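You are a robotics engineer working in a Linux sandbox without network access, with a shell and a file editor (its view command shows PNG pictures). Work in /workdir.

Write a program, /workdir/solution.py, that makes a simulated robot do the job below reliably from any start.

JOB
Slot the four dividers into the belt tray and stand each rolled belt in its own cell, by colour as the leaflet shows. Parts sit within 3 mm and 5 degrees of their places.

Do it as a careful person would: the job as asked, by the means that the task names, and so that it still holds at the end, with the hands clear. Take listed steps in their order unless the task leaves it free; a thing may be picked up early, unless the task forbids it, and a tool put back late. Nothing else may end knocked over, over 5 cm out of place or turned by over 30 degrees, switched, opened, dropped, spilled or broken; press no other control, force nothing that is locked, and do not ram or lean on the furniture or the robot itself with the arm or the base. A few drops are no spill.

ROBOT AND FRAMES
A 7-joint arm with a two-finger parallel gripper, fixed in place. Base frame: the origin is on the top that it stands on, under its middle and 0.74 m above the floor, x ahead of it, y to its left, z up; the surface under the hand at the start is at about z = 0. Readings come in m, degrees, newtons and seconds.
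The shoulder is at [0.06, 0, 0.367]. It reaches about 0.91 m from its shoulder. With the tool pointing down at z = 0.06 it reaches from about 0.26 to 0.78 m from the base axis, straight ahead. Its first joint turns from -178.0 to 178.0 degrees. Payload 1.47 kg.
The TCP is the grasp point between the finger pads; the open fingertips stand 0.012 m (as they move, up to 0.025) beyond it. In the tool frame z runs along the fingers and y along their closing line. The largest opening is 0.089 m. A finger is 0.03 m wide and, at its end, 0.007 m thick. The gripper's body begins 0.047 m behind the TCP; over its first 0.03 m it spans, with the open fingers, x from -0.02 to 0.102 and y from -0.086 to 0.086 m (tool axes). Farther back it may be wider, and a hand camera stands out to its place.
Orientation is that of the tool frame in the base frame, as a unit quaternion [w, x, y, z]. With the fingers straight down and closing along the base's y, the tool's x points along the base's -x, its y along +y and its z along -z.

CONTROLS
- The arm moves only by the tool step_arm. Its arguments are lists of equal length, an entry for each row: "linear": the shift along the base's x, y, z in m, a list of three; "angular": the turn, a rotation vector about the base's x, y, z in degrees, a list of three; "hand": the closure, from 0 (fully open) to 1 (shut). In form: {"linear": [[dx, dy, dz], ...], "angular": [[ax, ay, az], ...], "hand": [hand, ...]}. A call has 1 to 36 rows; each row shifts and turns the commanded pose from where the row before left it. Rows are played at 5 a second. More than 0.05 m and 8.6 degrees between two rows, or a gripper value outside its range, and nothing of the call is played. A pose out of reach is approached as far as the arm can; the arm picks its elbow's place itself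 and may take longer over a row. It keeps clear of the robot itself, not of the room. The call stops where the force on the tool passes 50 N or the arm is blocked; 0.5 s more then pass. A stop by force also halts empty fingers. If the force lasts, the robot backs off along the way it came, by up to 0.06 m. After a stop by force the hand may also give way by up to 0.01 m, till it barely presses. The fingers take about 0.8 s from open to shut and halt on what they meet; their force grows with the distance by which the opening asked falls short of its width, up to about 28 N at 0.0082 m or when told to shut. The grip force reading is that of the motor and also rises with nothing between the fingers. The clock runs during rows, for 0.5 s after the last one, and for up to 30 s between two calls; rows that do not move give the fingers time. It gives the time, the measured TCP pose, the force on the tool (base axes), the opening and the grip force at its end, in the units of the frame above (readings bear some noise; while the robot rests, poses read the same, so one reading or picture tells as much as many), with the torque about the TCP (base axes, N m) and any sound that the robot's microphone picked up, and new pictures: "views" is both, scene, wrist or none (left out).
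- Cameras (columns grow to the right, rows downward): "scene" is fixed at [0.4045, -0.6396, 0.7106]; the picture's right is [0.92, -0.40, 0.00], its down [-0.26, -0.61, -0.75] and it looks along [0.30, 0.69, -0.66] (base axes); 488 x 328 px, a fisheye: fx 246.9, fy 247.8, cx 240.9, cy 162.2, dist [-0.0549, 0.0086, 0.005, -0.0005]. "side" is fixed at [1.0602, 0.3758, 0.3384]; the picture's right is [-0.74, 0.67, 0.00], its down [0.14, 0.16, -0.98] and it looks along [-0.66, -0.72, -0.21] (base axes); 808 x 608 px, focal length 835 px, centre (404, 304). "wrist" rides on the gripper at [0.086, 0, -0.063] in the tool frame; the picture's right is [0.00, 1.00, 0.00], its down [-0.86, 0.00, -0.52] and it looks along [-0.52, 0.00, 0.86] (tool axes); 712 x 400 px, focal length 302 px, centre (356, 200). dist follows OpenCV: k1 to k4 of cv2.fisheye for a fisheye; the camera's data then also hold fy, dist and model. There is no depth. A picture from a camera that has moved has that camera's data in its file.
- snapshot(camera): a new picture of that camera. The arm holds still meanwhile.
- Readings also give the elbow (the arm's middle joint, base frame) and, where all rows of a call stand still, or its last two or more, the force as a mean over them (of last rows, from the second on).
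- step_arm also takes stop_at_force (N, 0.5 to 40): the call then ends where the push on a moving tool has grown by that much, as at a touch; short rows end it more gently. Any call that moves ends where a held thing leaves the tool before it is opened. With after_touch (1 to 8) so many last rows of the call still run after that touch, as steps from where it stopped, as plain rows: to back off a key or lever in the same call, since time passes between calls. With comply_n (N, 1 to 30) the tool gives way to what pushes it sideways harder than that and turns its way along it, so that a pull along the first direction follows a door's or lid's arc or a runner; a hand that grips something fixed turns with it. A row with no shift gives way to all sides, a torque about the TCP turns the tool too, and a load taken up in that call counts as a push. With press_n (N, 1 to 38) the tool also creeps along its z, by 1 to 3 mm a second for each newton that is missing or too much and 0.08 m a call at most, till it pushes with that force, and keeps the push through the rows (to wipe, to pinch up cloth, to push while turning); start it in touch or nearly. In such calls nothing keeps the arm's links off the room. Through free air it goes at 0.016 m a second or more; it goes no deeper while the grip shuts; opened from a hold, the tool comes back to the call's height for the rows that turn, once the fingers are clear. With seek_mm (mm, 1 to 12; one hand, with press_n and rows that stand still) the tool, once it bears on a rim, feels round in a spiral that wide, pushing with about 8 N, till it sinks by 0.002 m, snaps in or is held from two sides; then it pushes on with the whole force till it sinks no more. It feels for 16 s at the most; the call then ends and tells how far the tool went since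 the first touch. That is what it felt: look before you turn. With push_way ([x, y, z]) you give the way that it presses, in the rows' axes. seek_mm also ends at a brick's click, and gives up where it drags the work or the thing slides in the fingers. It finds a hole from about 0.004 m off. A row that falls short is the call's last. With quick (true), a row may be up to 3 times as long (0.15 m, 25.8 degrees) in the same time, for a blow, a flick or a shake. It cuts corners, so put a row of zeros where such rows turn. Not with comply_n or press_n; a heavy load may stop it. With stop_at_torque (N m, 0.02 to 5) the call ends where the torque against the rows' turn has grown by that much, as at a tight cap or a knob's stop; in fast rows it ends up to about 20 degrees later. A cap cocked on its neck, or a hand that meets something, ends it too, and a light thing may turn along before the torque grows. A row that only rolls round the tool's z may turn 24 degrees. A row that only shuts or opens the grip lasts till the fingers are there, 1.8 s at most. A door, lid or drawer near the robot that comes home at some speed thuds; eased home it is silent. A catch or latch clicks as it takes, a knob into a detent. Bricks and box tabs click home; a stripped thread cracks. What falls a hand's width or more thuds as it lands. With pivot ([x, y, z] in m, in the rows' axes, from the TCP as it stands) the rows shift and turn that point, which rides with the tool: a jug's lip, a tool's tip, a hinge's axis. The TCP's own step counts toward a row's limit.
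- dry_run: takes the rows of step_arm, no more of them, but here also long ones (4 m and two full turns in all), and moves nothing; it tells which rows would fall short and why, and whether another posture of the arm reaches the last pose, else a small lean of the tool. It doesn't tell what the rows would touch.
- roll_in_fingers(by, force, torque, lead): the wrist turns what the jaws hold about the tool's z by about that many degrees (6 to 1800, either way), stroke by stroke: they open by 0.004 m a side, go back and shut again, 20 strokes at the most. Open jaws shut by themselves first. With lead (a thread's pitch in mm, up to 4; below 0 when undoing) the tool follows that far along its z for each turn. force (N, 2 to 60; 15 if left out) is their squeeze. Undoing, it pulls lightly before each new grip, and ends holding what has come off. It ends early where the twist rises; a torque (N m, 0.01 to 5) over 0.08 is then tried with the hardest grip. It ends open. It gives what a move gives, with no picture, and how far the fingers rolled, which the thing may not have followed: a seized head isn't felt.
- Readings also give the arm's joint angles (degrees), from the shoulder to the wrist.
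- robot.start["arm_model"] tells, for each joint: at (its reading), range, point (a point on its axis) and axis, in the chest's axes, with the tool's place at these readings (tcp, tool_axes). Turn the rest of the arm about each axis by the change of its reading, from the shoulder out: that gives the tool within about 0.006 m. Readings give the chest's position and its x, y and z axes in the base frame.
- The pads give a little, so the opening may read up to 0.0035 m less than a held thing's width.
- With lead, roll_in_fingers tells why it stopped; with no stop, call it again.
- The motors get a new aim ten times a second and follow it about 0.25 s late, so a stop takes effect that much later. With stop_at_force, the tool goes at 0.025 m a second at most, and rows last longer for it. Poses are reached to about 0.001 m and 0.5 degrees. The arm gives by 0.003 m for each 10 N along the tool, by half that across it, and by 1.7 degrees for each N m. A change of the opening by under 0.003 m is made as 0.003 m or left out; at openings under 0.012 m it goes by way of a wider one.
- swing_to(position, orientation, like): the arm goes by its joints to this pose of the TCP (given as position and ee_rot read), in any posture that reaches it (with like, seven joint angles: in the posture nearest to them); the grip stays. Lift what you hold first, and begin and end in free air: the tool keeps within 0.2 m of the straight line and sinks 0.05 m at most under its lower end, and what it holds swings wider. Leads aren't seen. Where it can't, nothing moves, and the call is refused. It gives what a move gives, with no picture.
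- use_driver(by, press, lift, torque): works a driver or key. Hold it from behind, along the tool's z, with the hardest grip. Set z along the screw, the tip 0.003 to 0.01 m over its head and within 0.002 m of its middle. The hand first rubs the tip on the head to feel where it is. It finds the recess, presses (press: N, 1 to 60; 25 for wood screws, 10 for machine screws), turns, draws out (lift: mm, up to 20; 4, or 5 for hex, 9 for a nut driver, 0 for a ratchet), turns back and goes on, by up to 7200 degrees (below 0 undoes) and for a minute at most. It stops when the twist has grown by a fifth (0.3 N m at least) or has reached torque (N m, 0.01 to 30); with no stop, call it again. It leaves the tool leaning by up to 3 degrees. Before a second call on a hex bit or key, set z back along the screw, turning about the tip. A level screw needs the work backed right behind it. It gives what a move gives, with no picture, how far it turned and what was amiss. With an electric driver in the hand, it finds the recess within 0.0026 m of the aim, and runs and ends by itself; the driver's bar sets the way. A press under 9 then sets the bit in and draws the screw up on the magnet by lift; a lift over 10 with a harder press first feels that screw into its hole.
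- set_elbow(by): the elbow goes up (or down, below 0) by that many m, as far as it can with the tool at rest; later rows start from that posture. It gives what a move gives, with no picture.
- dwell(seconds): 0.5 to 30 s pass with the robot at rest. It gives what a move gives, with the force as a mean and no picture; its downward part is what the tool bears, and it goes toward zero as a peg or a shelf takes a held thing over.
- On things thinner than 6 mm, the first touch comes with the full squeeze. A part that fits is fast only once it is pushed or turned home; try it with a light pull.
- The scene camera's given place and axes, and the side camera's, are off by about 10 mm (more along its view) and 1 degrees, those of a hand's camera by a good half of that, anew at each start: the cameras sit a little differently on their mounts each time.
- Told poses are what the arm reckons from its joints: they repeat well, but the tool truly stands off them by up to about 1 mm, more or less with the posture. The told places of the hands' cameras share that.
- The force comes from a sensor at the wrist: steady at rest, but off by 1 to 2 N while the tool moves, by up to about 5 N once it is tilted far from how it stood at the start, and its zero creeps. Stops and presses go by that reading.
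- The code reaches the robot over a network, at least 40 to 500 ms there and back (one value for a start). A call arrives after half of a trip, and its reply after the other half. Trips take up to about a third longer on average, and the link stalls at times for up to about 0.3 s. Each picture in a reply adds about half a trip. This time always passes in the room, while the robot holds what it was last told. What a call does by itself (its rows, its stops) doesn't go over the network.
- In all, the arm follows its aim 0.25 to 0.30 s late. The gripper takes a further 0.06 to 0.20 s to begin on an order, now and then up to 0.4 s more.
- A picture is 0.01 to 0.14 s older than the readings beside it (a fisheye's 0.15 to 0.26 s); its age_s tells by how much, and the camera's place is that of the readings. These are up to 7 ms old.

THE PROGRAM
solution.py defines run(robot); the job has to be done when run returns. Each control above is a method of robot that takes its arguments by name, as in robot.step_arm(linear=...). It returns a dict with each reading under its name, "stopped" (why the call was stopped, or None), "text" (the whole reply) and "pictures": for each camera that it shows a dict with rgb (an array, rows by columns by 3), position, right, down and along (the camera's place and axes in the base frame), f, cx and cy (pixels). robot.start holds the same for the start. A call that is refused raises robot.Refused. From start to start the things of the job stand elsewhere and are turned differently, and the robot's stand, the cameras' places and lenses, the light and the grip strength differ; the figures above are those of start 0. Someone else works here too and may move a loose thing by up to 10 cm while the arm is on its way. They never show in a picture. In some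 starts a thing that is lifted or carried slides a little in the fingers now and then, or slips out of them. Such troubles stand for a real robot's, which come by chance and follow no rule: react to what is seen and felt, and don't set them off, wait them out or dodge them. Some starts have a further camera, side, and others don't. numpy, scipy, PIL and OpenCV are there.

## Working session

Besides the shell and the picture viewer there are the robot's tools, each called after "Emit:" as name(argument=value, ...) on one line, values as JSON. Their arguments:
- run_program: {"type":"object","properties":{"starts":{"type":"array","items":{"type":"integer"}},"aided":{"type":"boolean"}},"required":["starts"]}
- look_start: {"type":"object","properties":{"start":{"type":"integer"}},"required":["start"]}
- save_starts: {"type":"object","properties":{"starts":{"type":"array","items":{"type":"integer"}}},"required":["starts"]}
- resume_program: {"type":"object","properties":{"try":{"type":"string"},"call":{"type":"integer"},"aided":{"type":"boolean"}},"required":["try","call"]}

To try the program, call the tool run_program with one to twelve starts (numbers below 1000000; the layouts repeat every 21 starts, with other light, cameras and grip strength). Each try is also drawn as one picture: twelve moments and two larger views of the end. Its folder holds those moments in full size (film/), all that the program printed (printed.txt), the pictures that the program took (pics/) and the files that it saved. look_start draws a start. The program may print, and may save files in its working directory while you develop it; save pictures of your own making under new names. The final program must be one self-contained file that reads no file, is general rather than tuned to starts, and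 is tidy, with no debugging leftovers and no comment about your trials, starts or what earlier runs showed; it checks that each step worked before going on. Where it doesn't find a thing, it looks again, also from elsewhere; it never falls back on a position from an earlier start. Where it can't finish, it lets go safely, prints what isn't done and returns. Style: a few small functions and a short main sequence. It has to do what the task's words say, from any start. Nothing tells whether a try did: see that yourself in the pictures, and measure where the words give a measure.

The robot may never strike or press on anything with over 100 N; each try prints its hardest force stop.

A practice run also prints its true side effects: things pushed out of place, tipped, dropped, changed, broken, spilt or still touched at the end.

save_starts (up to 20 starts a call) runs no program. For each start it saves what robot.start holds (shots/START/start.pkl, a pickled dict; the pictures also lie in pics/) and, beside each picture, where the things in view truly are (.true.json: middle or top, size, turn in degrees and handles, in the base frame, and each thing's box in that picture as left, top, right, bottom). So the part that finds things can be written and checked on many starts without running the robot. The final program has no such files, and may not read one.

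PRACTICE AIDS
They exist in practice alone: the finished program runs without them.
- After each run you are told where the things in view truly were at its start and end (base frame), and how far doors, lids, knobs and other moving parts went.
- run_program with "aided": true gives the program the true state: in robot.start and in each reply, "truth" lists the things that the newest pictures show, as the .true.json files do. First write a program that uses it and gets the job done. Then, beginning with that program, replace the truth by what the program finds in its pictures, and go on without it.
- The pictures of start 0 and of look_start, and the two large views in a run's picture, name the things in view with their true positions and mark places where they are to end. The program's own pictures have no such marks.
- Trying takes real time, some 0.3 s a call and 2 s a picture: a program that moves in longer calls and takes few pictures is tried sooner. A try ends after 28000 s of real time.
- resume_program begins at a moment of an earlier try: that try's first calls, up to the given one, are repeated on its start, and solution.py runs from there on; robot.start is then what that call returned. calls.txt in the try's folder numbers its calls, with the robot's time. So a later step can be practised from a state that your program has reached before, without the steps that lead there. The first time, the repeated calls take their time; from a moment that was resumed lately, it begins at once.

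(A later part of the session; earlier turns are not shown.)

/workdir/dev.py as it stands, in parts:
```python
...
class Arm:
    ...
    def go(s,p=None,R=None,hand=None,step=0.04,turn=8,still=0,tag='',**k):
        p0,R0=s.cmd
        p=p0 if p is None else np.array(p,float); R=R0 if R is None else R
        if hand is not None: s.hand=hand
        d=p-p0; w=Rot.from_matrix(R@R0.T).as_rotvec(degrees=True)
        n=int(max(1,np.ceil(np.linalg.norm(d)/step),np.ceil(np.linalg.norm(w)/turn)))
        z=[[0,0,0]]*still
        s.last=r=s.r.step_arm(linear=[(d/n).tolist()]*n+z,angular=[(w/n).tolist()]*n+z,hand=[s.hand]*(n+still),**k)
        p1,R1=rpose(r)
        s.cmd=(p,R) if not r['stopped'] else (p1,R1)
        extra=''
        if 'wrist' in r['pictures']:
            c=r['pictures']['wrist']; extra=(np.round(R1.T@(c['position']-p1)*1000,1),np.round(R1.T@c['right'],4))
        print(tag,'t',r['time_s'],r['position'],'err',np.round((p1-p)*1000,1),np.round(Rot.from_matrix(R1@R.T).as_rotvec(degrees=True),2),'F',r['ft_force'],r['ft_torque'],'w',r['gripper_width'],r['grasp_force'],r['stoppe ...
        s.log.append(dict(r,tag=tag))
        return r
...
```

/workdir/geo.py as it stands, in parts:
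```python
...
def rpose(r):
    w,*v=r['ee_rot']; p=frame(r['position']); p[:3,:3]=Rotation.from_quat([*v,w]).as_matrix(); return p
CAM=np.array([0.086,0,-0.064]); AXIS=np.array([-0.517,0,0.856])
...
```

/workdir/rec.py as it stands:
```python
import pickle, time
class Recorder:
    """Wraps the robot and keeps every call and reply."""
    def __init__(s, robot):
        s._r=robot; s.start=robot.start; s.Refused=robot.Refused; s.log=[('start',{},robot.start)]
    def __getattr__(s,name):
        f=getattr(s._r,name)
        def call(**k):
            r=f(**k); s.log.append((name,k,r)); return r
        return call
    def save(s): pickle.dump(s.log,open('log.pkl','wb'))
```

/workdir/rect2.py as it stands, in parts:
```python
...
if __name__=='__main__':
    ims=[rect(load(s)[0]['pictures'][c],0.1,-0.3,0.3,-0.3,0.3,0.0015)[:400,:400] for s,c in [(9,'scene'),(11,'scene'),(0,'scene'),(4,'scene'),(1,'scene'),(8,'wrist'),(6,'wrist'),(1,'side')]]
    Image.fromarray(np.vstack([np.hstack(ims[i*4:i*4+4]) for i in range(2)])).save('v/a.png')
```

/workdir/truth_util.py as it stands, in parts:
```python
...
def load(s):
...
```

View /workdir/v/a.png

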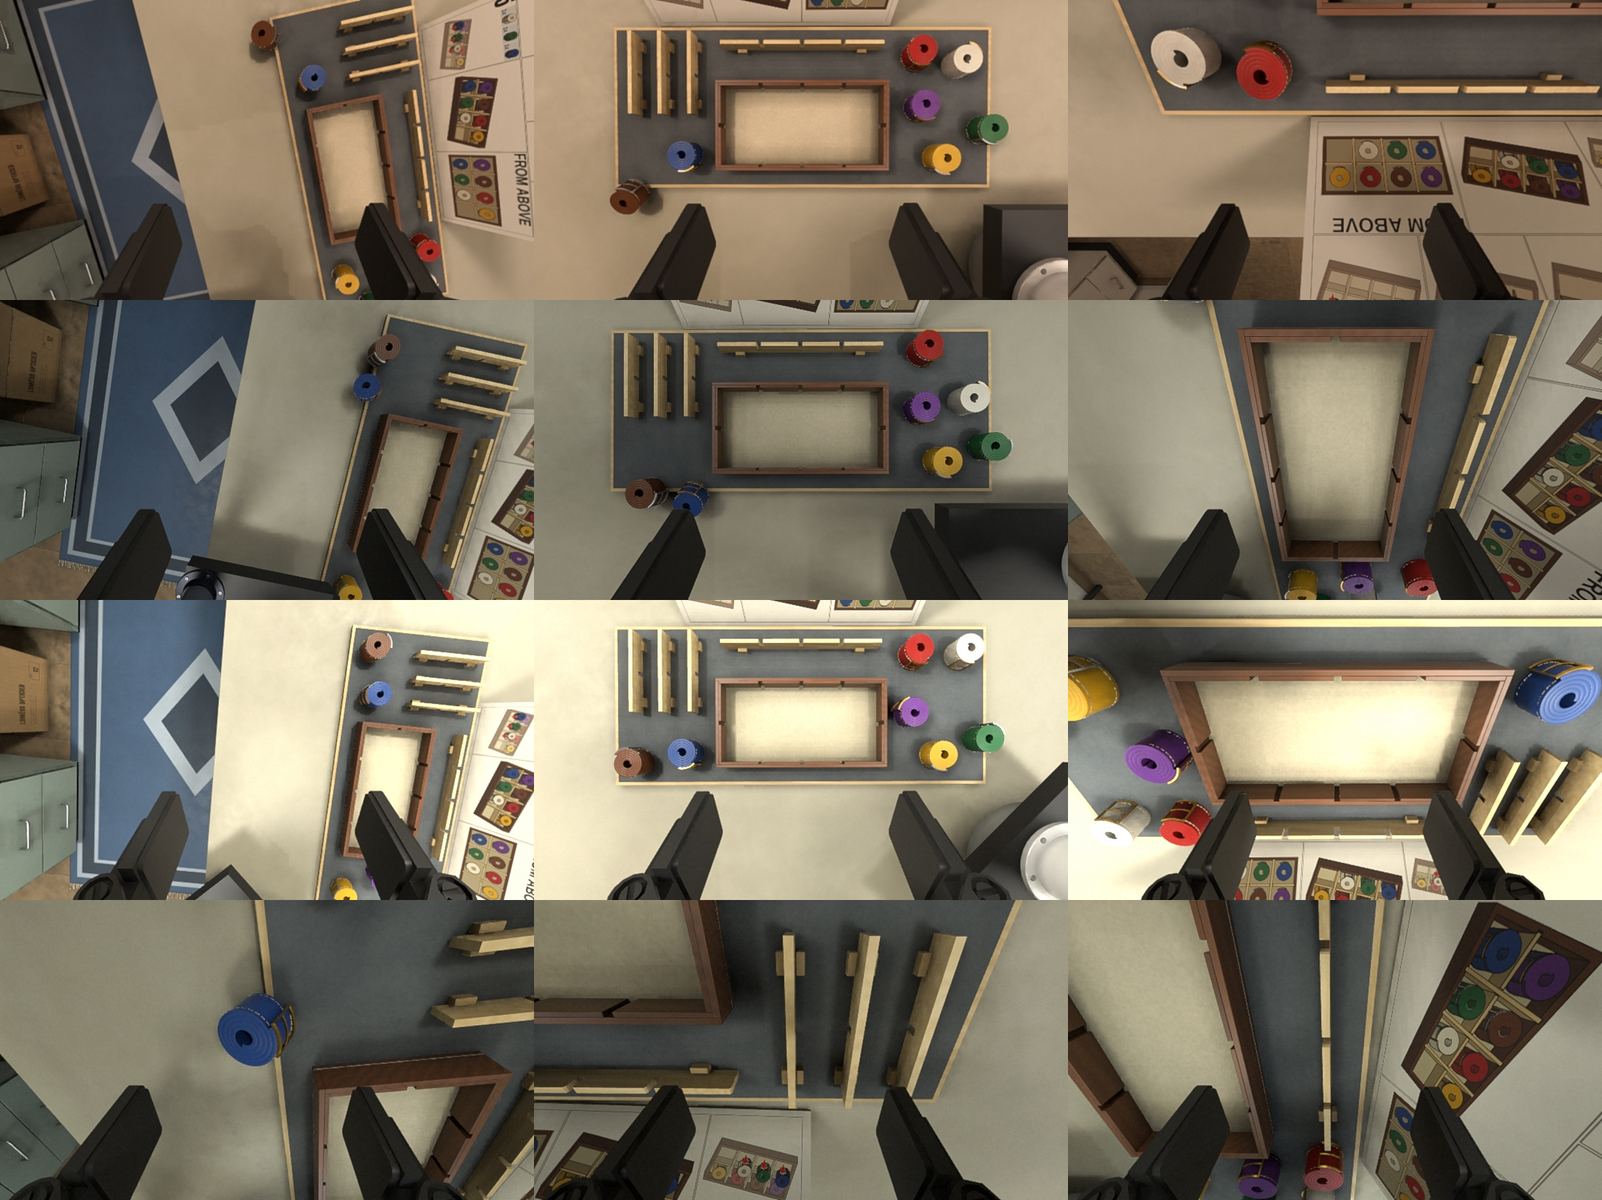

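```bash
cd /workdir
cat > p1_geom.py <<'EOF'
"""Slot the dividers into the belt tray and stand the belt rolls in it as the leaflet shows.

Poses are 4x4 matrices in the base frame; lengths are in metres and angles in degrees.
The tray's and the board's frames lie on the table, x along them and y toward the leaflet.
A divider's or roll's frame lies in the middle of its top face.
"""
from collections import namedtuple
from itertools import product

import cv2
import numpy as np
from scipy.optimize import linear_sum_assignment
from scipy.spatial.transform import Rotation

MM = 0.001
X, Y, Z = np.eye(3)

# The kit.
BOARD_HALF, BOARD_TOP = np.array([0.340, 0.145]), 0.011
TRAY_HALF, TRAY_WALL, TRAY_FLOOR, TRAY_TOP = np.array([0.144, 0.075]), 0.009, 0.017, 0.045
PITCH, GROOVE = 0.069, 0.0068
LONG, SHORT, THICK, TALL = 0.277, 0.139, 0.006, 0.028
ROLL_RADIUS, ROLL_TALL, BUCKLE_AT = 0.0235, 0.035, -26
LEAFLET_LEAN, LEAFLET_TOP = 30, 0.265
HUES = {"purple": (0.33, -0.55), "brown": (0.42, 0.17), "red": (0.75, 0.0), "yellow": (0.25, 0.60),
        "white": (0.0, 0.03), "green": (-0.55, 0.33), "blue": (-0.27, -0.42)}

# The robot.
SHOULDER = np.array([0.06, 0.0, 0.367])
WIDEST = 0.0888
CAMERA_AT, CAMERA_AXIS = np.array([0.086, 0.0, -0.064]), np.array([-0.517, 0.0, 0.856])


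# ---------------------------------------------------------------- geometry

def frame(shift=(0, 0, 0), turn=(0, 0, 0)):
    pose = np.eye(4)
    pose[:3, :3] = Rotation.from_rotvec(turn, degrees=True).as_matrix()
    pose[:3, 3] = shift
    return pose


def flat(x=0, y=0, z=0, yaw=0):
    return frame((x, y, z), (0, 0, yaw))


def inv(pose):
    return np.linalg.inv(pose)


def apply(pose, points):
    return np.asarray(points) @ pose[:3, :3].T + pose[:3, 3]


def turn_of(pose):
    return Rotation.from_matrix(pose[:3, :3]).as_rotvec(degrees=True)


def yaw_of(pose):
    return np.degrees(np.arctan2(pose[1, 0] - pose[0, 1], pose[0, 0] + pose[1, 1]))


def tilt_of(pose):
    return np.degrees(np.arccos(np.clip(pose[2, 2], -1, 1)))


def wrap(angle):
    return (angle + 180) % 360 - 180


def gap(a, b):
    """Distance and angle between two poses."""
    return np.linalg.norm(a[:3, 3] - b[:3, 3]), np.linalg.norm(turn_of(inv(a) @ b))


def raised(pose, by):
    return flat(z=by) @ pose


def corners(low, high):
    return np.array(list(product(*zip(low, high))))


FLIP = frame(turn=(180, 0, 0))


def hand_pose(point, yaw, tilt=0):
    """Fingers down with the camera's side toward yaw; tilt raises the camera's side."""
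    return flat(*point, yaw) @ frame(turn=(0, -tilt, 0)) @ FLIP


def camera_on(point, yaw, distance, tilt=0):
    """The hand pose that has the point in the middle of the wrist picture."""
    return hand_pose(point, yaw, tilt) @ frame(-CAMERA_AT - distance * CAMERA_AXIS)


def fingertip(width):
    """How far the fingertips stand beyond the TCP at this opening."""
    return np.interp(width, (0.018, 0.035, 0.047, 0.058, 0.071, WIDEST),
                     (0.025, 0.0244, 0.0231, 0.0213, 0.0183, 0.012))


def finger_boxes(width):
    """Corners of the pads, the fingers behind them and their knuckles, in the tool frame."""
    tip, inner = fingertip(width), width / 2
    return [corners((-half, side * inner, tip - back), (half, side * (inner + thick), tip - front))
            for side in (-1, 1)
            for half, thick, front, back in ((0.015, 0.007, 0, 0.018), (0.015, 0.013, 0.018, 0.036),
                                             (0.017, 0.027, 0.036, 0.060))]


EOF
cat > p2_vision.py <<'EOF'
# ---------------------------------------------------------------- pictures

class View:
    """A wrist picture; mount is the camera's true pose in its told one."""

    def __init__(self, reply, mount):
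        picture = reply["pictures"]["wrist"]
        self.rgb = np.asarray(picture["rgb"], np.float32)
        self.focal, self.centre = picture["f"], np.array([picture["cx"], picture["cy"]]) - 0.5
        self.told = frame(picture["position"])
        axes = np.column_stack([picture[name] for name in ("right", "down", "along")])
        self.told[:3, :3] = Rotation.from_matrix(axes).as_matrix()
        self.tool, self.width = told_pose(reply), reply["gripper_width"]
        self.remount(mount)

    def remount(self, mount):
        self.pose = self.told @ mount
        self.free = np.ones(self.rgb.shape[:2], np.uint8)
        for box in finger_boxes(self.width):
            self.cover(apply(self.tool, box))

    def cover(self, points):
        """Leave out what lies behind the convex body with these corners."""
        if apply(inv(self.pose), points)[:, 2].min() > 0.005:
            hull = cv2.convexHull(self.pixels(points).round().astype(np.int32))
            cv2.fillConvexPoly(self.free, hull, 0)
            cv2.polylines(self.free, [hull], True, 0, 7)

    def pixels(self, points):
        seen = apply(inv(self.pose), points)
        return self.focal * seen[..., :2] / np.maximum(seen[..., 2:], 1e-3) + self.centre

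    def colours(self, pixels):
        """Colours at a 2-D array of pixels, and which of these are in view."""
        pixels = pixels.astype(np.float32)
        return (cv2.remap(self.rgb, pixels, None, cv2.INTER_LINEAR, borderMode=cv2.BORDER_REPLICATE),
                cv2.remap(self.free, pixels, None, cv2.INTER_NEAREST) > 0)

    def plan(self, plane, half, step):
        """The picture laid onto the plane's x and y: colours, which are in view, and their places."""
        xs, ys = (np.arange(-round(h / step), round(h / step) + 1) * step for h in half)
        places = np.stack(np.broadcast_arrays(xs[None], ys[:, None], 0.0), -1).astype(np.float32)
        return *self.colours(self.pixels(apply(plane, places))), places


def told_pose(reply):
    w, *vector = reply["ee_rot"]
    return frame(reply["position"], Rotation.from_quat([*vector, w]).as_rotvec(degrees=True))


# ---------------------------------------------------------------- fitting known shapes to edges

# Points on a shape's edges, the edges' directions, the ways off the shape across them,
# and the colour direction in which the shape stands out there (zero if unknown).
Edges = namedtuple("Edges", "at along off tint")
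Fit = namedtuple("Fit", "pose quality")
BROWN, WOOD, DARK, ANY = np.array([(1, -0.6, -0.6), (1, 0.3, -0.9), (-1, -1, -1), (0, 0, 0)], float)


def line(start, end, off, tint, step):
    start, end = np.asarray(start, float), np.asarray(end, float)
    count = max(2, round(np.linalg.norm(end - start) / step))
    at = start + (np.arange(count)[:, None] + 0.5) / count * (end - start)
    return Edges(at, *(np.tile(v, (count, 1)) for v in (end - start, off, tint)))


def joined(parts):
    return Edges(*(np.concatenate(field) for field in zip(*parts)))


def rectangle_sides(half):
    """Outward normal, direction, distance from the middle and half length of each side."""
    return [(sign * normal, along, half[i], half[1 - i])
            for i, (normal, along) in enumerate(((X, Y), (Y, X))) for sign in (-1, 1)]


def board_edges(eye):
    return joined(line(n * (d - 0.005) - t * h + Z * BOARD_TOP, n * (d - 0.005) + t * h + Z * BOARD_TOP,
                       n, DARK, 0.01) for n, t, d, h in rectangle_sides(BOARD_HALF))


def tray_edges(eye):
    parts = []
    for n, t, d, h in rectangle_sides(TRAY_HALF):
        if eye @ n < d:
            parts.append(line(n * d - t * h + Z * TRAY_TOP, n * d + t * h + Z * TRAY_TOP, n, BROWN, 0.006))
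        inside = eye @ n < d - TRAY_WALL
        face = n * (d - TRAY_WALL)
        rim = face + Z * (TRAY_FLOOR + 0.5 * MM if inside else TRAY_TOP)
        for middle in np.arange(PITCH / 2 - h + 0.006, h, PITCH):
            ends = [t * (middle + side * (PITCH - GROOVE) / 2) for side in (-1, 1)]
            parts.append(line(rim + ends[0] + t * 0.004, rim + ends[1] - t * 0.004, -n, BROWN, 0.006))
            for side, end in zip((-1, 1), ends):
                if abs(end @ t) < h - 0.02:
                    top = face + end + Z * TRAY_TOP
                    parts.append(line(top + n * 0.5 * MM, top + n * 3.5 * MM, side * t, ANY, MM))
                    if inside and side * (eye - top) @ t < 0:
                        parts.append(line(top - Z * 0.002, top - Z * 0.024, side * t, ANY, 0.004))
    return joined(parts)


def divider_edges(length):
    notches = (-PITCH, 0, PITCH) if length == LONG else ()
    stops = [-length / 2] + [n + side * 0.004 for n in notches for side in (-1, 1)] + [length / 2]

    def edges(eye):
        parts = []
        for side in (-1, 1):
            face = Y * side * THICK / 2
            parts += [line(face + X * a, face + X * b, side * Y, WOOD, 0.004)
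                      for a, b in zip(stops[::2], stops[1::2])]
            if side * eye[1] > 0.03:
                parts.append(line(face + (-length / 2, 0, MM - TALL), face + (length / 2, 0, MM - TALL),
                                  -Z, WOOD, 0.008))
            ends = [(stop, 0) for stop in stops[(side + 1) // 2::2]]
            if side * eye[0] > length / 2 + 0.01:
                ends.append((side * length / 2, MM - TALL))
            parts += [line((x, -0.002, z), (x, 0.002, z), -Z if z else side * X, WOOD, 0.5 * MM) for x, z in ends]
        return joined(parts)
    return edges


def arc(angles, radii, z, outward, tint=ANY):
    ray = np.column_stack([np.cos(np.radians(angles)), np.sin(np.radians(angles)), 0 * angles])
    return Edges(ray * np.reshape(radii, (-1, 1)) + Z * z, np.cross(Z, ray), outward * ray,
                 np.tile(tint, (len(ray), 1)))


def spiral(angles):
    """Radius of the roll's outer turn, from the belt's end round to it again."""
    return 0.0218 + 0.0035 * (angles % 360) / 360


def roll_flanks(eye, radius):
    """The two outlines of the roll's side and the near part of its foot."""
    facing = np.degrees(np.arctan2(eye[1], eye[0]))
    half = np.degrees(np.arccos(min(1, ROLL_RADIUS / np.hypot(*eye[:2]))))
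    if half < 45:
        return []
    angles = facing + np.linspace(-half, half, 15)
    foot = arc(angles, radius(angles), MM - ROLL_TALL, 1)
    return [foot] + [line(foot.at[i] + Z * 0.003, foot.at[i] + Z * 0.030, foot.off[i], ANY, 0.003) for i in (0, -1)]


def plain_roll_edges(eye):
    angles = np.arange(0, 360, 8.0)
    return joined([arc(angles, ROLL_RADIUS, 0, 1), arc(angles[::2], 0.007, 0, -1, -DARK)]
                  + roll_flanks(eye, lambda a: ROLL_RADIUS))


def roll_edges(eye):
    outer, inner, buckle = np.arange(8, 304, 5.0), np.arange(-135, 205, 10.0), np.arange(-48, 2, 4.0)
    notch, far = (flat(yaw=angle)[:3, :2].T for angle in (213, -52))
    return joined([arc(outer, spiral(outer), 0, 1), arc(inner, 0.0066 + 0.0035 * inner / 360, 0, -1, -DARK),
                   arc(buckle, 0.0272, 0, 1),
                   line(X * 0.0224, X * 0.0247, Y, ANY, 0.4 * MM),
                   line(notch[0] * 0.0057, notch[0] * 0.008, -notch[1], -DARK, 0.6 * MM),
                   line(far[0] * 0.0257, far[0] * 0.0268, -far[1], ANY, 0.4 * MM)]
                  + roll_flanks(eye, lambda a: np.where(abs(wrap(a - BUCKLE_AT)) < 27, 0.0272, spiral(a))))


def match_edges(view, shape, pose, reach):
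    """For the shape's points in view: the points, the picture's edges near them, their normals and strengths."""
    edges = shape(apply(inv(pose), view.pose[:3, 3]))
    at = view.pixels(apply(pose, edges.at))
    along, off = (view.pixels(apply(pose, edges.at + 1e-4 * way)) - at for way in (edges.along, edges.off))
    along /= np.linalg.norm(along, axis=1, keepdims=True) + 1e-12
    normal = along[:, ::-1] * (1, -1)
    normal *= np.sign((normal * off).sum(1, keepdims=True))
    steps = np.arange(-reach - 1.5, reach + 1.6, 0.5)
    strips = [view.colours(at[:, None] + steps[:, None] * normal[:, None] + k * along[:, None]) for k in (-1, 0, 1)]
    profile, shown = np.mean([colours for colours, _ in strips], 0), strips[1][1].all(1)
    drop = profile[:, :-4] + profile[:, 1:-3] - profile[:, 3:-1] - profile[:, 4:]
    strength = np.linalg.norm(drop, axis=2) / (profile.mean((1, 2))[:, None] + 40)
    strength *= np.where((drop * edges.tint[:, None]).sum(2) < 0, 0.15, 1)
    before, peak, after = strength[:, :-2], strength[:, 1:-1], strength[:, 2:]
    steps = steps[3:-3]
    merit = np.sqrt(peak) * (peak >= before) * (peak >= after) * np.exp(-0.7 * (steps / reach) ** 2)
    best = np.arange(len(at)), merit.argmax(1)
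    shift = steps[best[1]] + 0.25 * np.clip((after - before)[best] / ((2 * peak - before - after)[best] + 1e-9), -1, 1)
    weight = (merit[best] > 0) * np.minimum(peak[best] / 0.3, 1)
    return edges.at[shown], (at + shift[:, None] * normal)[shown], normal[shown], weight[shown]


def fit(views, shape, pose, spread, reaches, mount_spread=None):
    """Move the shape onto the edges seen in the views.

    spread is how far the pose may be off along (mm) and about (degrees) its own axes, and reaches are the
    search widths in pixels. With mount_spread the views' common camera mount is fitted, too.
    """
    scale = np.concatenate([spread, mount_spread or [0] * 6]) * np.tile([MM] * 3 + [1] * 3, 2)
    mount, free = inv(views[0].told) @ views[0].pose, np.flatnonzero(scale)

    def moved(amounts):
        change = np.zeros(12)
        change[free] = amounts * scale[free]
        if mount_spread:
            for view in views:
                view.pose = view.told @ mount @ frame(change[6:9], change[9:])
        return pose @ frame(change[:3], change[3:6])

    def misses(amounts):
        placed = moved(amounts)
        return np.concatenate([((view.pixels(apply(placed, at)) - found) * normal).sum(1)
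                               for view, (at, found, normal, _) in zip(views, matches)])

    amounts, unit = np.zeros(len(free)), np.eye(len(free))
    for reach in reaches:
        matches = [match_edges(view, shape, moved(amounts), reach) for view in views]
        strength = np.concatenate([match[3] for match in matches])
        if len(strength) < 20:
            return Fit(pose, 0.0)
        miss = misses(amounts)
        slopes = np.column_stack([(misses(amounts + 0.01 * way) - miss) / 0.01 for way in unit])
        step = np.zeros(len(free))
        for softness in (0.6, 0.4, 0.3, 0.25):
            weight = 0.5 * strength / (1 + ((miss + slopes @ step) / (softness * reach)) ** 2) ** 2
            step = -np.linalg.solve(slopes.T * weight @ slopes + unit, slopes.T * weight @ miss + amounts)
        amounts += step
    agreement = np.exp(-(misses(amounts) / (0.5 * reaches[-1])) ** 2)
    return Fit(moved(amounts), float(np.mean(strength * agreement)))


def best_of(fits):
    return max(fits, key=lambda found: found.quality, default=Fit(None, 0.0))


# ---------------------------------------------------------------- searching pictures

MAT, TABLE, WALNUT, FELT, BEECH = (70, 73, 76), (175, 168, 145), (105, 68, 52), (180, 168, 135), (215, 185, 135)


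def tones(rgb):
    """Lightness, redness and yellowness, on which exposure and colour cast act as mere offsets."""
    mix = np.array([(0.3, 0.4, 0.3), (2.5, -2.5, 0), (0, 1.5, -1.5)], np.float32)
    return np.log(np.asarray(rgb, np.float32) + 12) @ mix.T


def peaks(score, least, count):
    rows, columns = np.nonzero((score >= cv2.dilate(score, np.ones((9, 9)))) & (score > least))
    order = np.argsort(-score[rows, columns])[:count]
    return list(zip(rows[order], columns[order]))


def search(view, planes, half, step, bands, count=1):
    """The best places, on any of the planes, for nested rectangles given as (half size, colour or None)."""
    size = np.round(np.array(bands[0][0]) / step).astype(int)
    xs, ys = np.meshgrid(*(abs(np.arange(-n, n + 1)) * step for n in size))
    pattern, used = np.zeros(xs.shape + (3,), np.float32), np.zeros(xs.shape, np.float32)
    for (half_x, half_y), colour in bands:
        inside = (xs <= half_x + step / 4) & (ys <= half_y + step / 4)
        pattern[inside], used[inside] = tones(colour or MAT), colour is not None
    pattern = (pattern - pattern[used > 0].mean(0)) * used[..., None]
    pattern /= np.sqrt((pattern ** 2).sum() * used.sum())
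    found = []
    for plane in planes:
        rgb, shown, places = view.plan(plane, half, step)
        if shown.any():
            image = (tones(rgb) - tones(rgb[shown]).mean(0)) * shown[..., None]
            match = sum(cv2.filter2D(image[..., i], -1, pattern[..., i]) for i in range(3))
            mean, square = (cv2.filter2D(v, -1, used / used.sum()) for v in (image, (image ** 2).sum(2)))
            score = match / np.sqrt(np.maximum(square - (mean ** 2).sum(2), 0) + 0.02)
            found += [Fit(plane @ frame(places[at]), score[at]) for at in peaks(score, 0.3, count)]
    distinct = []
    for candidate in sorted(found, key=lambda f: -f.quality):
        if all(gap(candidate.pose, other.pose)[0] > 0.015 for other in distinct):
            distinct.append(candidate)
    return distinct[:count]


def level_planes(view, z, turn):
    """Level planes, turned in steps through half a turn, about the spot that the camera looks at."""
    eye, axis = view.pose[:3, 3], view.pose[:3, 2]
    spot = eye + axis * (z - eye[2]) / axis[2]
    return [flat(*spot, yaw) for yaw in np.arange(0, 180, turn)]


def on_table(pose):
    return flat(*pose[:2, 3], 0, yaw_of(pose))


def search_tray(view):
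    bands = [(TRAY_HALF + 0.024, MAT), (TRAY_HALF + 0.006, None), (TRAY_HALF, WALNUT),
             (TRAY_HALF - 0.011, None), (TRAY_HALF - 0.022, FELT)]
    return best_of(fit([view], tray_edges, on_table(found.pose), (8, 8, 6, 0, 0, 3), (8, 5, 3, 2))
                   for found in search(view, level_planes(view, TRAY_TOP, 5), (0.6, 0.6), 0.005, bands, 3))


def search_board(view):
    bands = [(BOARD_HALF + 0.02, TABLE), (BOARD_HALF - 0.005, MAT), (BOARD_HALF - 0.025, None)]
    return best_of(fit([view], board_edges, on_table(found.pose), (8, 8, 0, 0, 0, 3), (10, 6, 3, 2))
                   for found in search(view, level_planes(view, BOARD_TOP, 4), (0.6, 0.6), 0.005, bands, 2))


def search_standing_dividers(view, length):
    half = np.array([length, THICK]) / 2
    bands = [(half + (0.010, 0.006), (90, 80, 65)), (half, BEECH)]
    planes = level_planes(view, BOARD_TOP + TALL, 0.4 / length)
    return [fit([view], divider_edges(length), found.pose, (4, 3, 4, 0, 0, 2), (4, 3, 2))
            for found in search(view, planes, (0.44, 0.44), 0.002, bands, 8)]


def search_rolls(view):
    """Upright guesses for everything that looks like a ring of a roll's size."""
    step = 0.0015
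    plane = level_planes(view, BOARD_TOP + ROLL_TALL, 180)[0]
    rgb, shown, places = view.plan(plane, (0.55, 0.55), step)
    image = cv2.GaussianBlur(np.log(rgb + 25), (0, 0), 0.7)
    dx, dy = (cv2.Sobel(image, -1, *order) / 8 for order in ((1, 0), (0, 1)))
    xx, xy, yy = ((a * b).sum(2) for a, b in ((dx, dx), (dx, dy), (dy, dy)))
    xx, xy, yy = (v * shown / (xx + yy + 0.07 ** 2) for v in (xx, xy, yy))
    xs, ys = np.meshgrid(*[np.arange(-20, 21, dtype=np.float32) * step] * 2)
    radii = np.hypot(xs, ys) + 1e-9

    def ring(radius, width):
        weight = np.exp(-((radii - radius) / width) ** 2)
        return weight / weight.sum()

    rims = (ring(0.007, 0.0015) + ring(ROLL_RADIUS, 0.002)) / radii ** 2
    score = sum(cv2.filter2D(v, -1, k) for v, k in (
        (xx, rims * (xs ** 2 - ys ** 2)), (yy, rims * (ys ** 2 - xs ** 2)), (xy, 4 * rims * xs * ys),
        (xx + yy, -ring(0.015, 0.003))))
    return [Fit(plane @ frame(places[at]), score[at]) for at in peaks(score, 0.3, 12)]


def ring_colour(view, pose, radii=(0.011, 0.0145, 0.018)):
    angles = np.arange(0, 360, 12.0)
    colours, shown = view.colours(view.pixels(apply(pose, [arc(angles, r, 0, 1).at for r in radii])))
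    return np.median(colours[shown] if shown.any() else colours.reshape(-1, 3), 0)


def colour_misfits(colour, white):
    """How unlike each belt colour this one is; sheen may have paled it."""
    red, green, blue = colour / white
    hue = np.array([red - green, green - blue]) / max(red, green, blue)
    return np.array([min(np.linalg.norm(hue - k * np.array(known)) + 0.1 * (1 - k) for k in np.linspace(0.4, 1, 7))
                     for known in HUES.values()])


def fit_roll(view, guess, known_turn=False):
    """The whole pose of the roll near the guess, which may lean and, unless known, have any turn."""
    if not known_turn:
        leans = [frame()] + [frame(turn=22 * np.array([np.cos(a), np.sin(a), 0])) for a in np.arange(6) * np.pi / 3]
        plain = best_of(fit([view], plain_roll_edges, guess @ lean, (5, 5, 4, 6, 6, 0), (12, 8, 5, 4))
                        for lean in leans)
        guess = best_of(fit([view], roll_edges, plain.pose @ flat(yaw=yaw), (2, 2, 2, 3, 3, 6), (5, 3, 2))
                        for yaw in range(0, 360, 15)).pose
    return fit([view], roll_edges, guess, (3, 3, 3, 4, 4, 6), (7, 5, 3, 2, 2))
EOF
cat > off.py <<'EOF'
import pickle,sys,time
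exec(open('/workdir/p1_geom.py').read()+open('/workdir/p2_vision.py').read())
from PIL import Image
np.set_printoptions(suppress=True,precision=2,linewidth=200)
def tagged(run):
    log=pickle.load(open(f'/workdir/runs/{run}/log.pkl','rb'))
    truth={}
    for n,k,r in log:
        for t in r.get('truth',[]): truth[t['name'] if t['name']!='short divider' else 's%.2f%.2f'%tuple(t['centre'][:2])]=t
    return [(r['tag'],r) for n,k,r in log if r.get('tag')],truth
def draw(view,items,scale=1):
    im=view.rgb.copy(); im[view.free==0]=im[view.free==0]*0.6+[0,0,100]
    im=cv2.resize(im.clip(0,255).astype(np.uint8),None,fx=scale,fy=scale,interpolation=cv2.INTER_CUBIC)
    for shape,pose in items:
        e=shape(apply(inv(pose),view.pose[:3,3]))
        for u in (view.pixels(apply(pose,e.at))+0.5)*scale-0.5:
            if abs(u).max()<1e4: cv2.circle(im,tuple(np.round(u).astype(int)),0 if scale<2 else 1,(0,255,0),-1)
    return im
def sheet(ims,n,name='a'):
    ims=list(ims)
    while len(ims)%n: ims.append(0*ims[0])
    Image.fromarray(np.vstack([np.hstack(ims[i:i+n]) for i in range(0,len(ims),n)])).save(f'/workdir/v/{name}.png')
def err(pose,t):
    return np.r_[(pose[:2,3]-t['centre'][:2])*1000,wrap(2*(yaw_of(pose)-t['yaw']))/2]
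EOF
cat > t1.py <<'EOF'
from off import *
M={}
for s in (2,3,4,7,8,9):
    R,truth=tagged(f'007_start{s}'); D=dict(R[::-1])
    t=time.time(); f=search_tray(View(D['survey'],frame())); print(s,'survey',round(f.quality,2),err(f.pose,truth['belt tray']),round(time.time()-t,2))
    f=search_tray(View(D['over'],frame())); print('   over',round(f.quality,2),err(f.pose,truth['belt tray']))
    vs=[]; mount=frame(); tray=on_table(f.pose)
    for k in ('over','cal0','cal1','cal2'):
        vs.append(View(D[k],mount))
        g=fit(vs,tray_edges,tray,(8,8,0,0,0,1),(14,9,5,3,2),(5,5,5,.6,.6,.6)); mount=inv(vs[0].told)@vs[0].pose; tray=g.pose
    print('   cal',round(g.quality,2),err(tray,truth['belt tray']),mount[:3,3]*1000,turn_of(mount),[ (inv(tray)@fit([v],tray_edges,tray,(2,2,2,0,0,.5),(3,2,2)).pose)[:3,3]*1000 for v in vs])
    M[s]=mount
    v=View(D['over'],mount); t=time.time(); b=search_board(v); print('   board',round(b.quality,2),err(b.pose,truth['belt board']),round(time.time()-t,2))
    for L in (LONG,SHORT):
        t=time.time(); fs=search_standing_dividers(v,L); T=flat(*truth['belt tray']['centre'][:2],0,truth['belt tray']['yaw'])
        print('   div',round(time.time()-t,1),[(round(f.quality,2),*(apply(inv(T),f.pose[:3,3])*1000).round().astype(int).tolist()) for f in fs[:6]])
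    t=time.time(); fs=search_rolls(v); print('   rolls',round(time.time()-t,1),np.array([f.quality for f in fs]))
pickle.dump(M,open('mounts.pkl','wb'))
EOF
OMP_NUM_THREADS=1 python3 t1.py
```

```text
2 survey 0.88 [ 3.2  -3.07 -0.1 ] 0.98
   over 0.89 [-2.79 -3.4   0.11]
   cal 0.9 [-1.63 -0.64  0.05] [-0.45 -2.74 -1.63] [-0.8  -0.11  0.1 ] [array([ 0.05, -0.02,  0.51]), array([-0.02, -0.03,  0.21]), array([-0.03, -0.01, -0.04]), array([-0.01, -0.09, -0.22])]
   board 0.57 [-2.54  0.29  0.02] 1.05
   div 7.3 [(0.87, 1, 141, 38), (0.54, 165, -101, 39), (0.55, 36, -101, 38), (0.5, -31, 163, 38), (0.54, -97, -101, 38), (0.5, 6, 163, 38)]
   div 4.8 [(0.87, -189, 90, 39), (0.79, 74, 141, 39), (0.75, -238, 94, 40), (0.86, -290, 91, 38), (0.77, -72, 141, 39), (0.81, 5, 142, 38)]
   rolls 0.2 [1.58 1.53 1.45 1.43 1.43 1.39 0.9 ]
3 survey 0.79 [-2.69 -4.24 -0.08] 0.97
   over 0.92 [0.4  3.19 0.07]
   cal 0.9 [ 1.25 -0.22  0.29] [ 2.11 -4.01 -7.73] [-0.15 -0.02 -0.24] [array([-0.04,  0.02,  0.18]), array([ 0.04,  0.05, -0.3 ]), array([-0.1 ,  0.05, -0.24]), array([0.05, 0.15, 0.39])]
   board 0.55 [ 0.53 -0.81  0.54] 1.05
   div 7.1 [(0.87, -1, 142, 39), (0.53, -107, -101, 39), (0.51, 82, -100, 37), (0.57, -57, 142, 38), (0.65, -71, 142, 38), (0.42, 24, 164, 38)]
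   div 4.5 [(0.82, -74, 141, 39), (0.81, 72, 142, 40), (0.82, -5, 142, 39), (0.77, -39, 141, 39), (0.91, -191, 90, 39), (0.64, -176, -101, 39)]
   rolls 0.1 [1.51 1.49 1.46 1.42 1.4  1.3  0.67]
4 survey 0.89 [ 3.61 13.61 -0.28] 0.81
   over 0.88 [12.43  6.26 -0.44]
   cal 0.89 [ 1.33 -1.04 -0.09] [6.63 5.55 3.42] [-0.8   0.11 -0.29] [array([ 0.08, -0.1 ,  0.15]), array([ 0.02,  0.14, -0.03]), array([-0.18, -0.06, -0.05]), array([0.  , 0.11, 0.05])]
   board 0.52 [ 0.52 -2.19 -0.1 ] 1.04
   div 7.4 [(0.87, 1, 142, 38), (0.52, 16, 163, 38), (0.51, 162, -101, 39), (0.51, 144, -101, 39), (0.55, -16, -101, 41), (0.56, -55, 143, 38)]
   div 4.6 [(0.89, -189, 92, 39), (0.78, -239, 93, 39), (0.67, 68, 162, 39), (0.89, -289, 92, 39), (0.85, 5, 142, 38), (0.83, -72, 142, 38)]
   rolls 0.2 [1.55 1.55 1.48 1.44 1.41 1.29]
7 survey 0.87 [12.01  0.18 -0.16] 1.0
   over 0.9 [ 7.61 -7.87 -0.03]
   cal 0.83 [ 1.52 -1.15  0.07] [-1.45  1.88 11.56] [-0.61 -0.72 -0.13] [array([-0.09, -0.15,  0.  ]), array([ 0.14,  0.16, -0.33]), array([-0.19,  0.13,  0.13]), array([0.18, 0.14, 0.42])]
   board 0.53 [ 0.6  -0.25 -0.01] 1.07
   div 7.4 [(0.89, 1, 143, 38), (0.52, 141, -100, 38), (0.57, -3, -101, 38), (0.51, 159, -100, 38), (0.46, 158, 163, 39), (0.56, -54, 142, 38)]
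   div 5.0 [(0.85, 74, 142, 39), (0.8, -72, 142, 39), (0.84, -188, 93, 42), (0.59, 214, -100, 38), (0.85, 6, 142, 39), (0.87, -290, 92, 39)]
   rolls 0.2 [1.55 1.47 1.44 1.39 1.3  1.3  1.24]
8 survey 0.88 [ 0.83 -3.18  0.46] 0.96
   over 0.86 [-4.54 -0.53  0.34]
   cal 0.9 [ 0.28 -0.53  0.12] [ 2.34 -1.46  5.17] [ 0.49 -0.33  0.13] [array([0.  , 0.04, 0.03]), array([ 0.02, -0.14,  0.17]), array([-0.15, -0.01, -0.24]), array([ 0.01, -0.02, -0.05])]
   board 0.53 [ 0.43 -1.06  0.34] 1.1
   div 7.6 [(0.9, 0, 141, 39), (0.54, -8, -101, 40), (0.5, 163, -101, 38), (0.57, -56, 141, 37), (0.51, 133, -101, 38), (0.58, -73, 141, 39)]
   div 5.1 [(0.91, -190, 90, 40), (0.86, -240, 90, 39), (0.91, -290, 90, 39), (0.87, -4, 141, 38), (0.82, -73, 141, 38), (0.59, 129, -101, 38)]
   rolls 0.2 [1.54 1.48 1.45 1.45 1.34 1.32 0.52]
9 survey 0.9 [ 4.14  1.77 -0.05] 0.99
   over 0.91 [ 1.28 -4.39  0.06]
   cal 0.9 [-0.08  0.09 -0.18] [-2.2   2.53 -6.7 ] [-0.23 -0.02  0.22] [array([-0.  , -0.03,  0.18]), array([ 0.01,  0.08, -0.11]), array([-0.1 ,  0.01, -0.28]), array([0.03, 0.11, 0.22])]
   board 0.52 [-1.32  0.29 -0.29] 1.13
   div 7.6 [(0.81, 0, 141, 38), (0.49, 163, -103, 38), (0.49, -35, 162, 38), (0.52, 68, -103, 39), (0.5, 90, -103, 38), (0.48, 54, 162, 38)]
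   div 4.6 [(0.74, -190, 90, 40), (0.75, -72, 141, 39), (0.72, 73, 140, 39), (0.77, -4, 140, 41), (0.68, -240, 90, 40), (0.63, 245, -103, 39)]
   rolls 0.2 [1.55 1.5  1.46 1.44 1.43 1.4  1.25]
```

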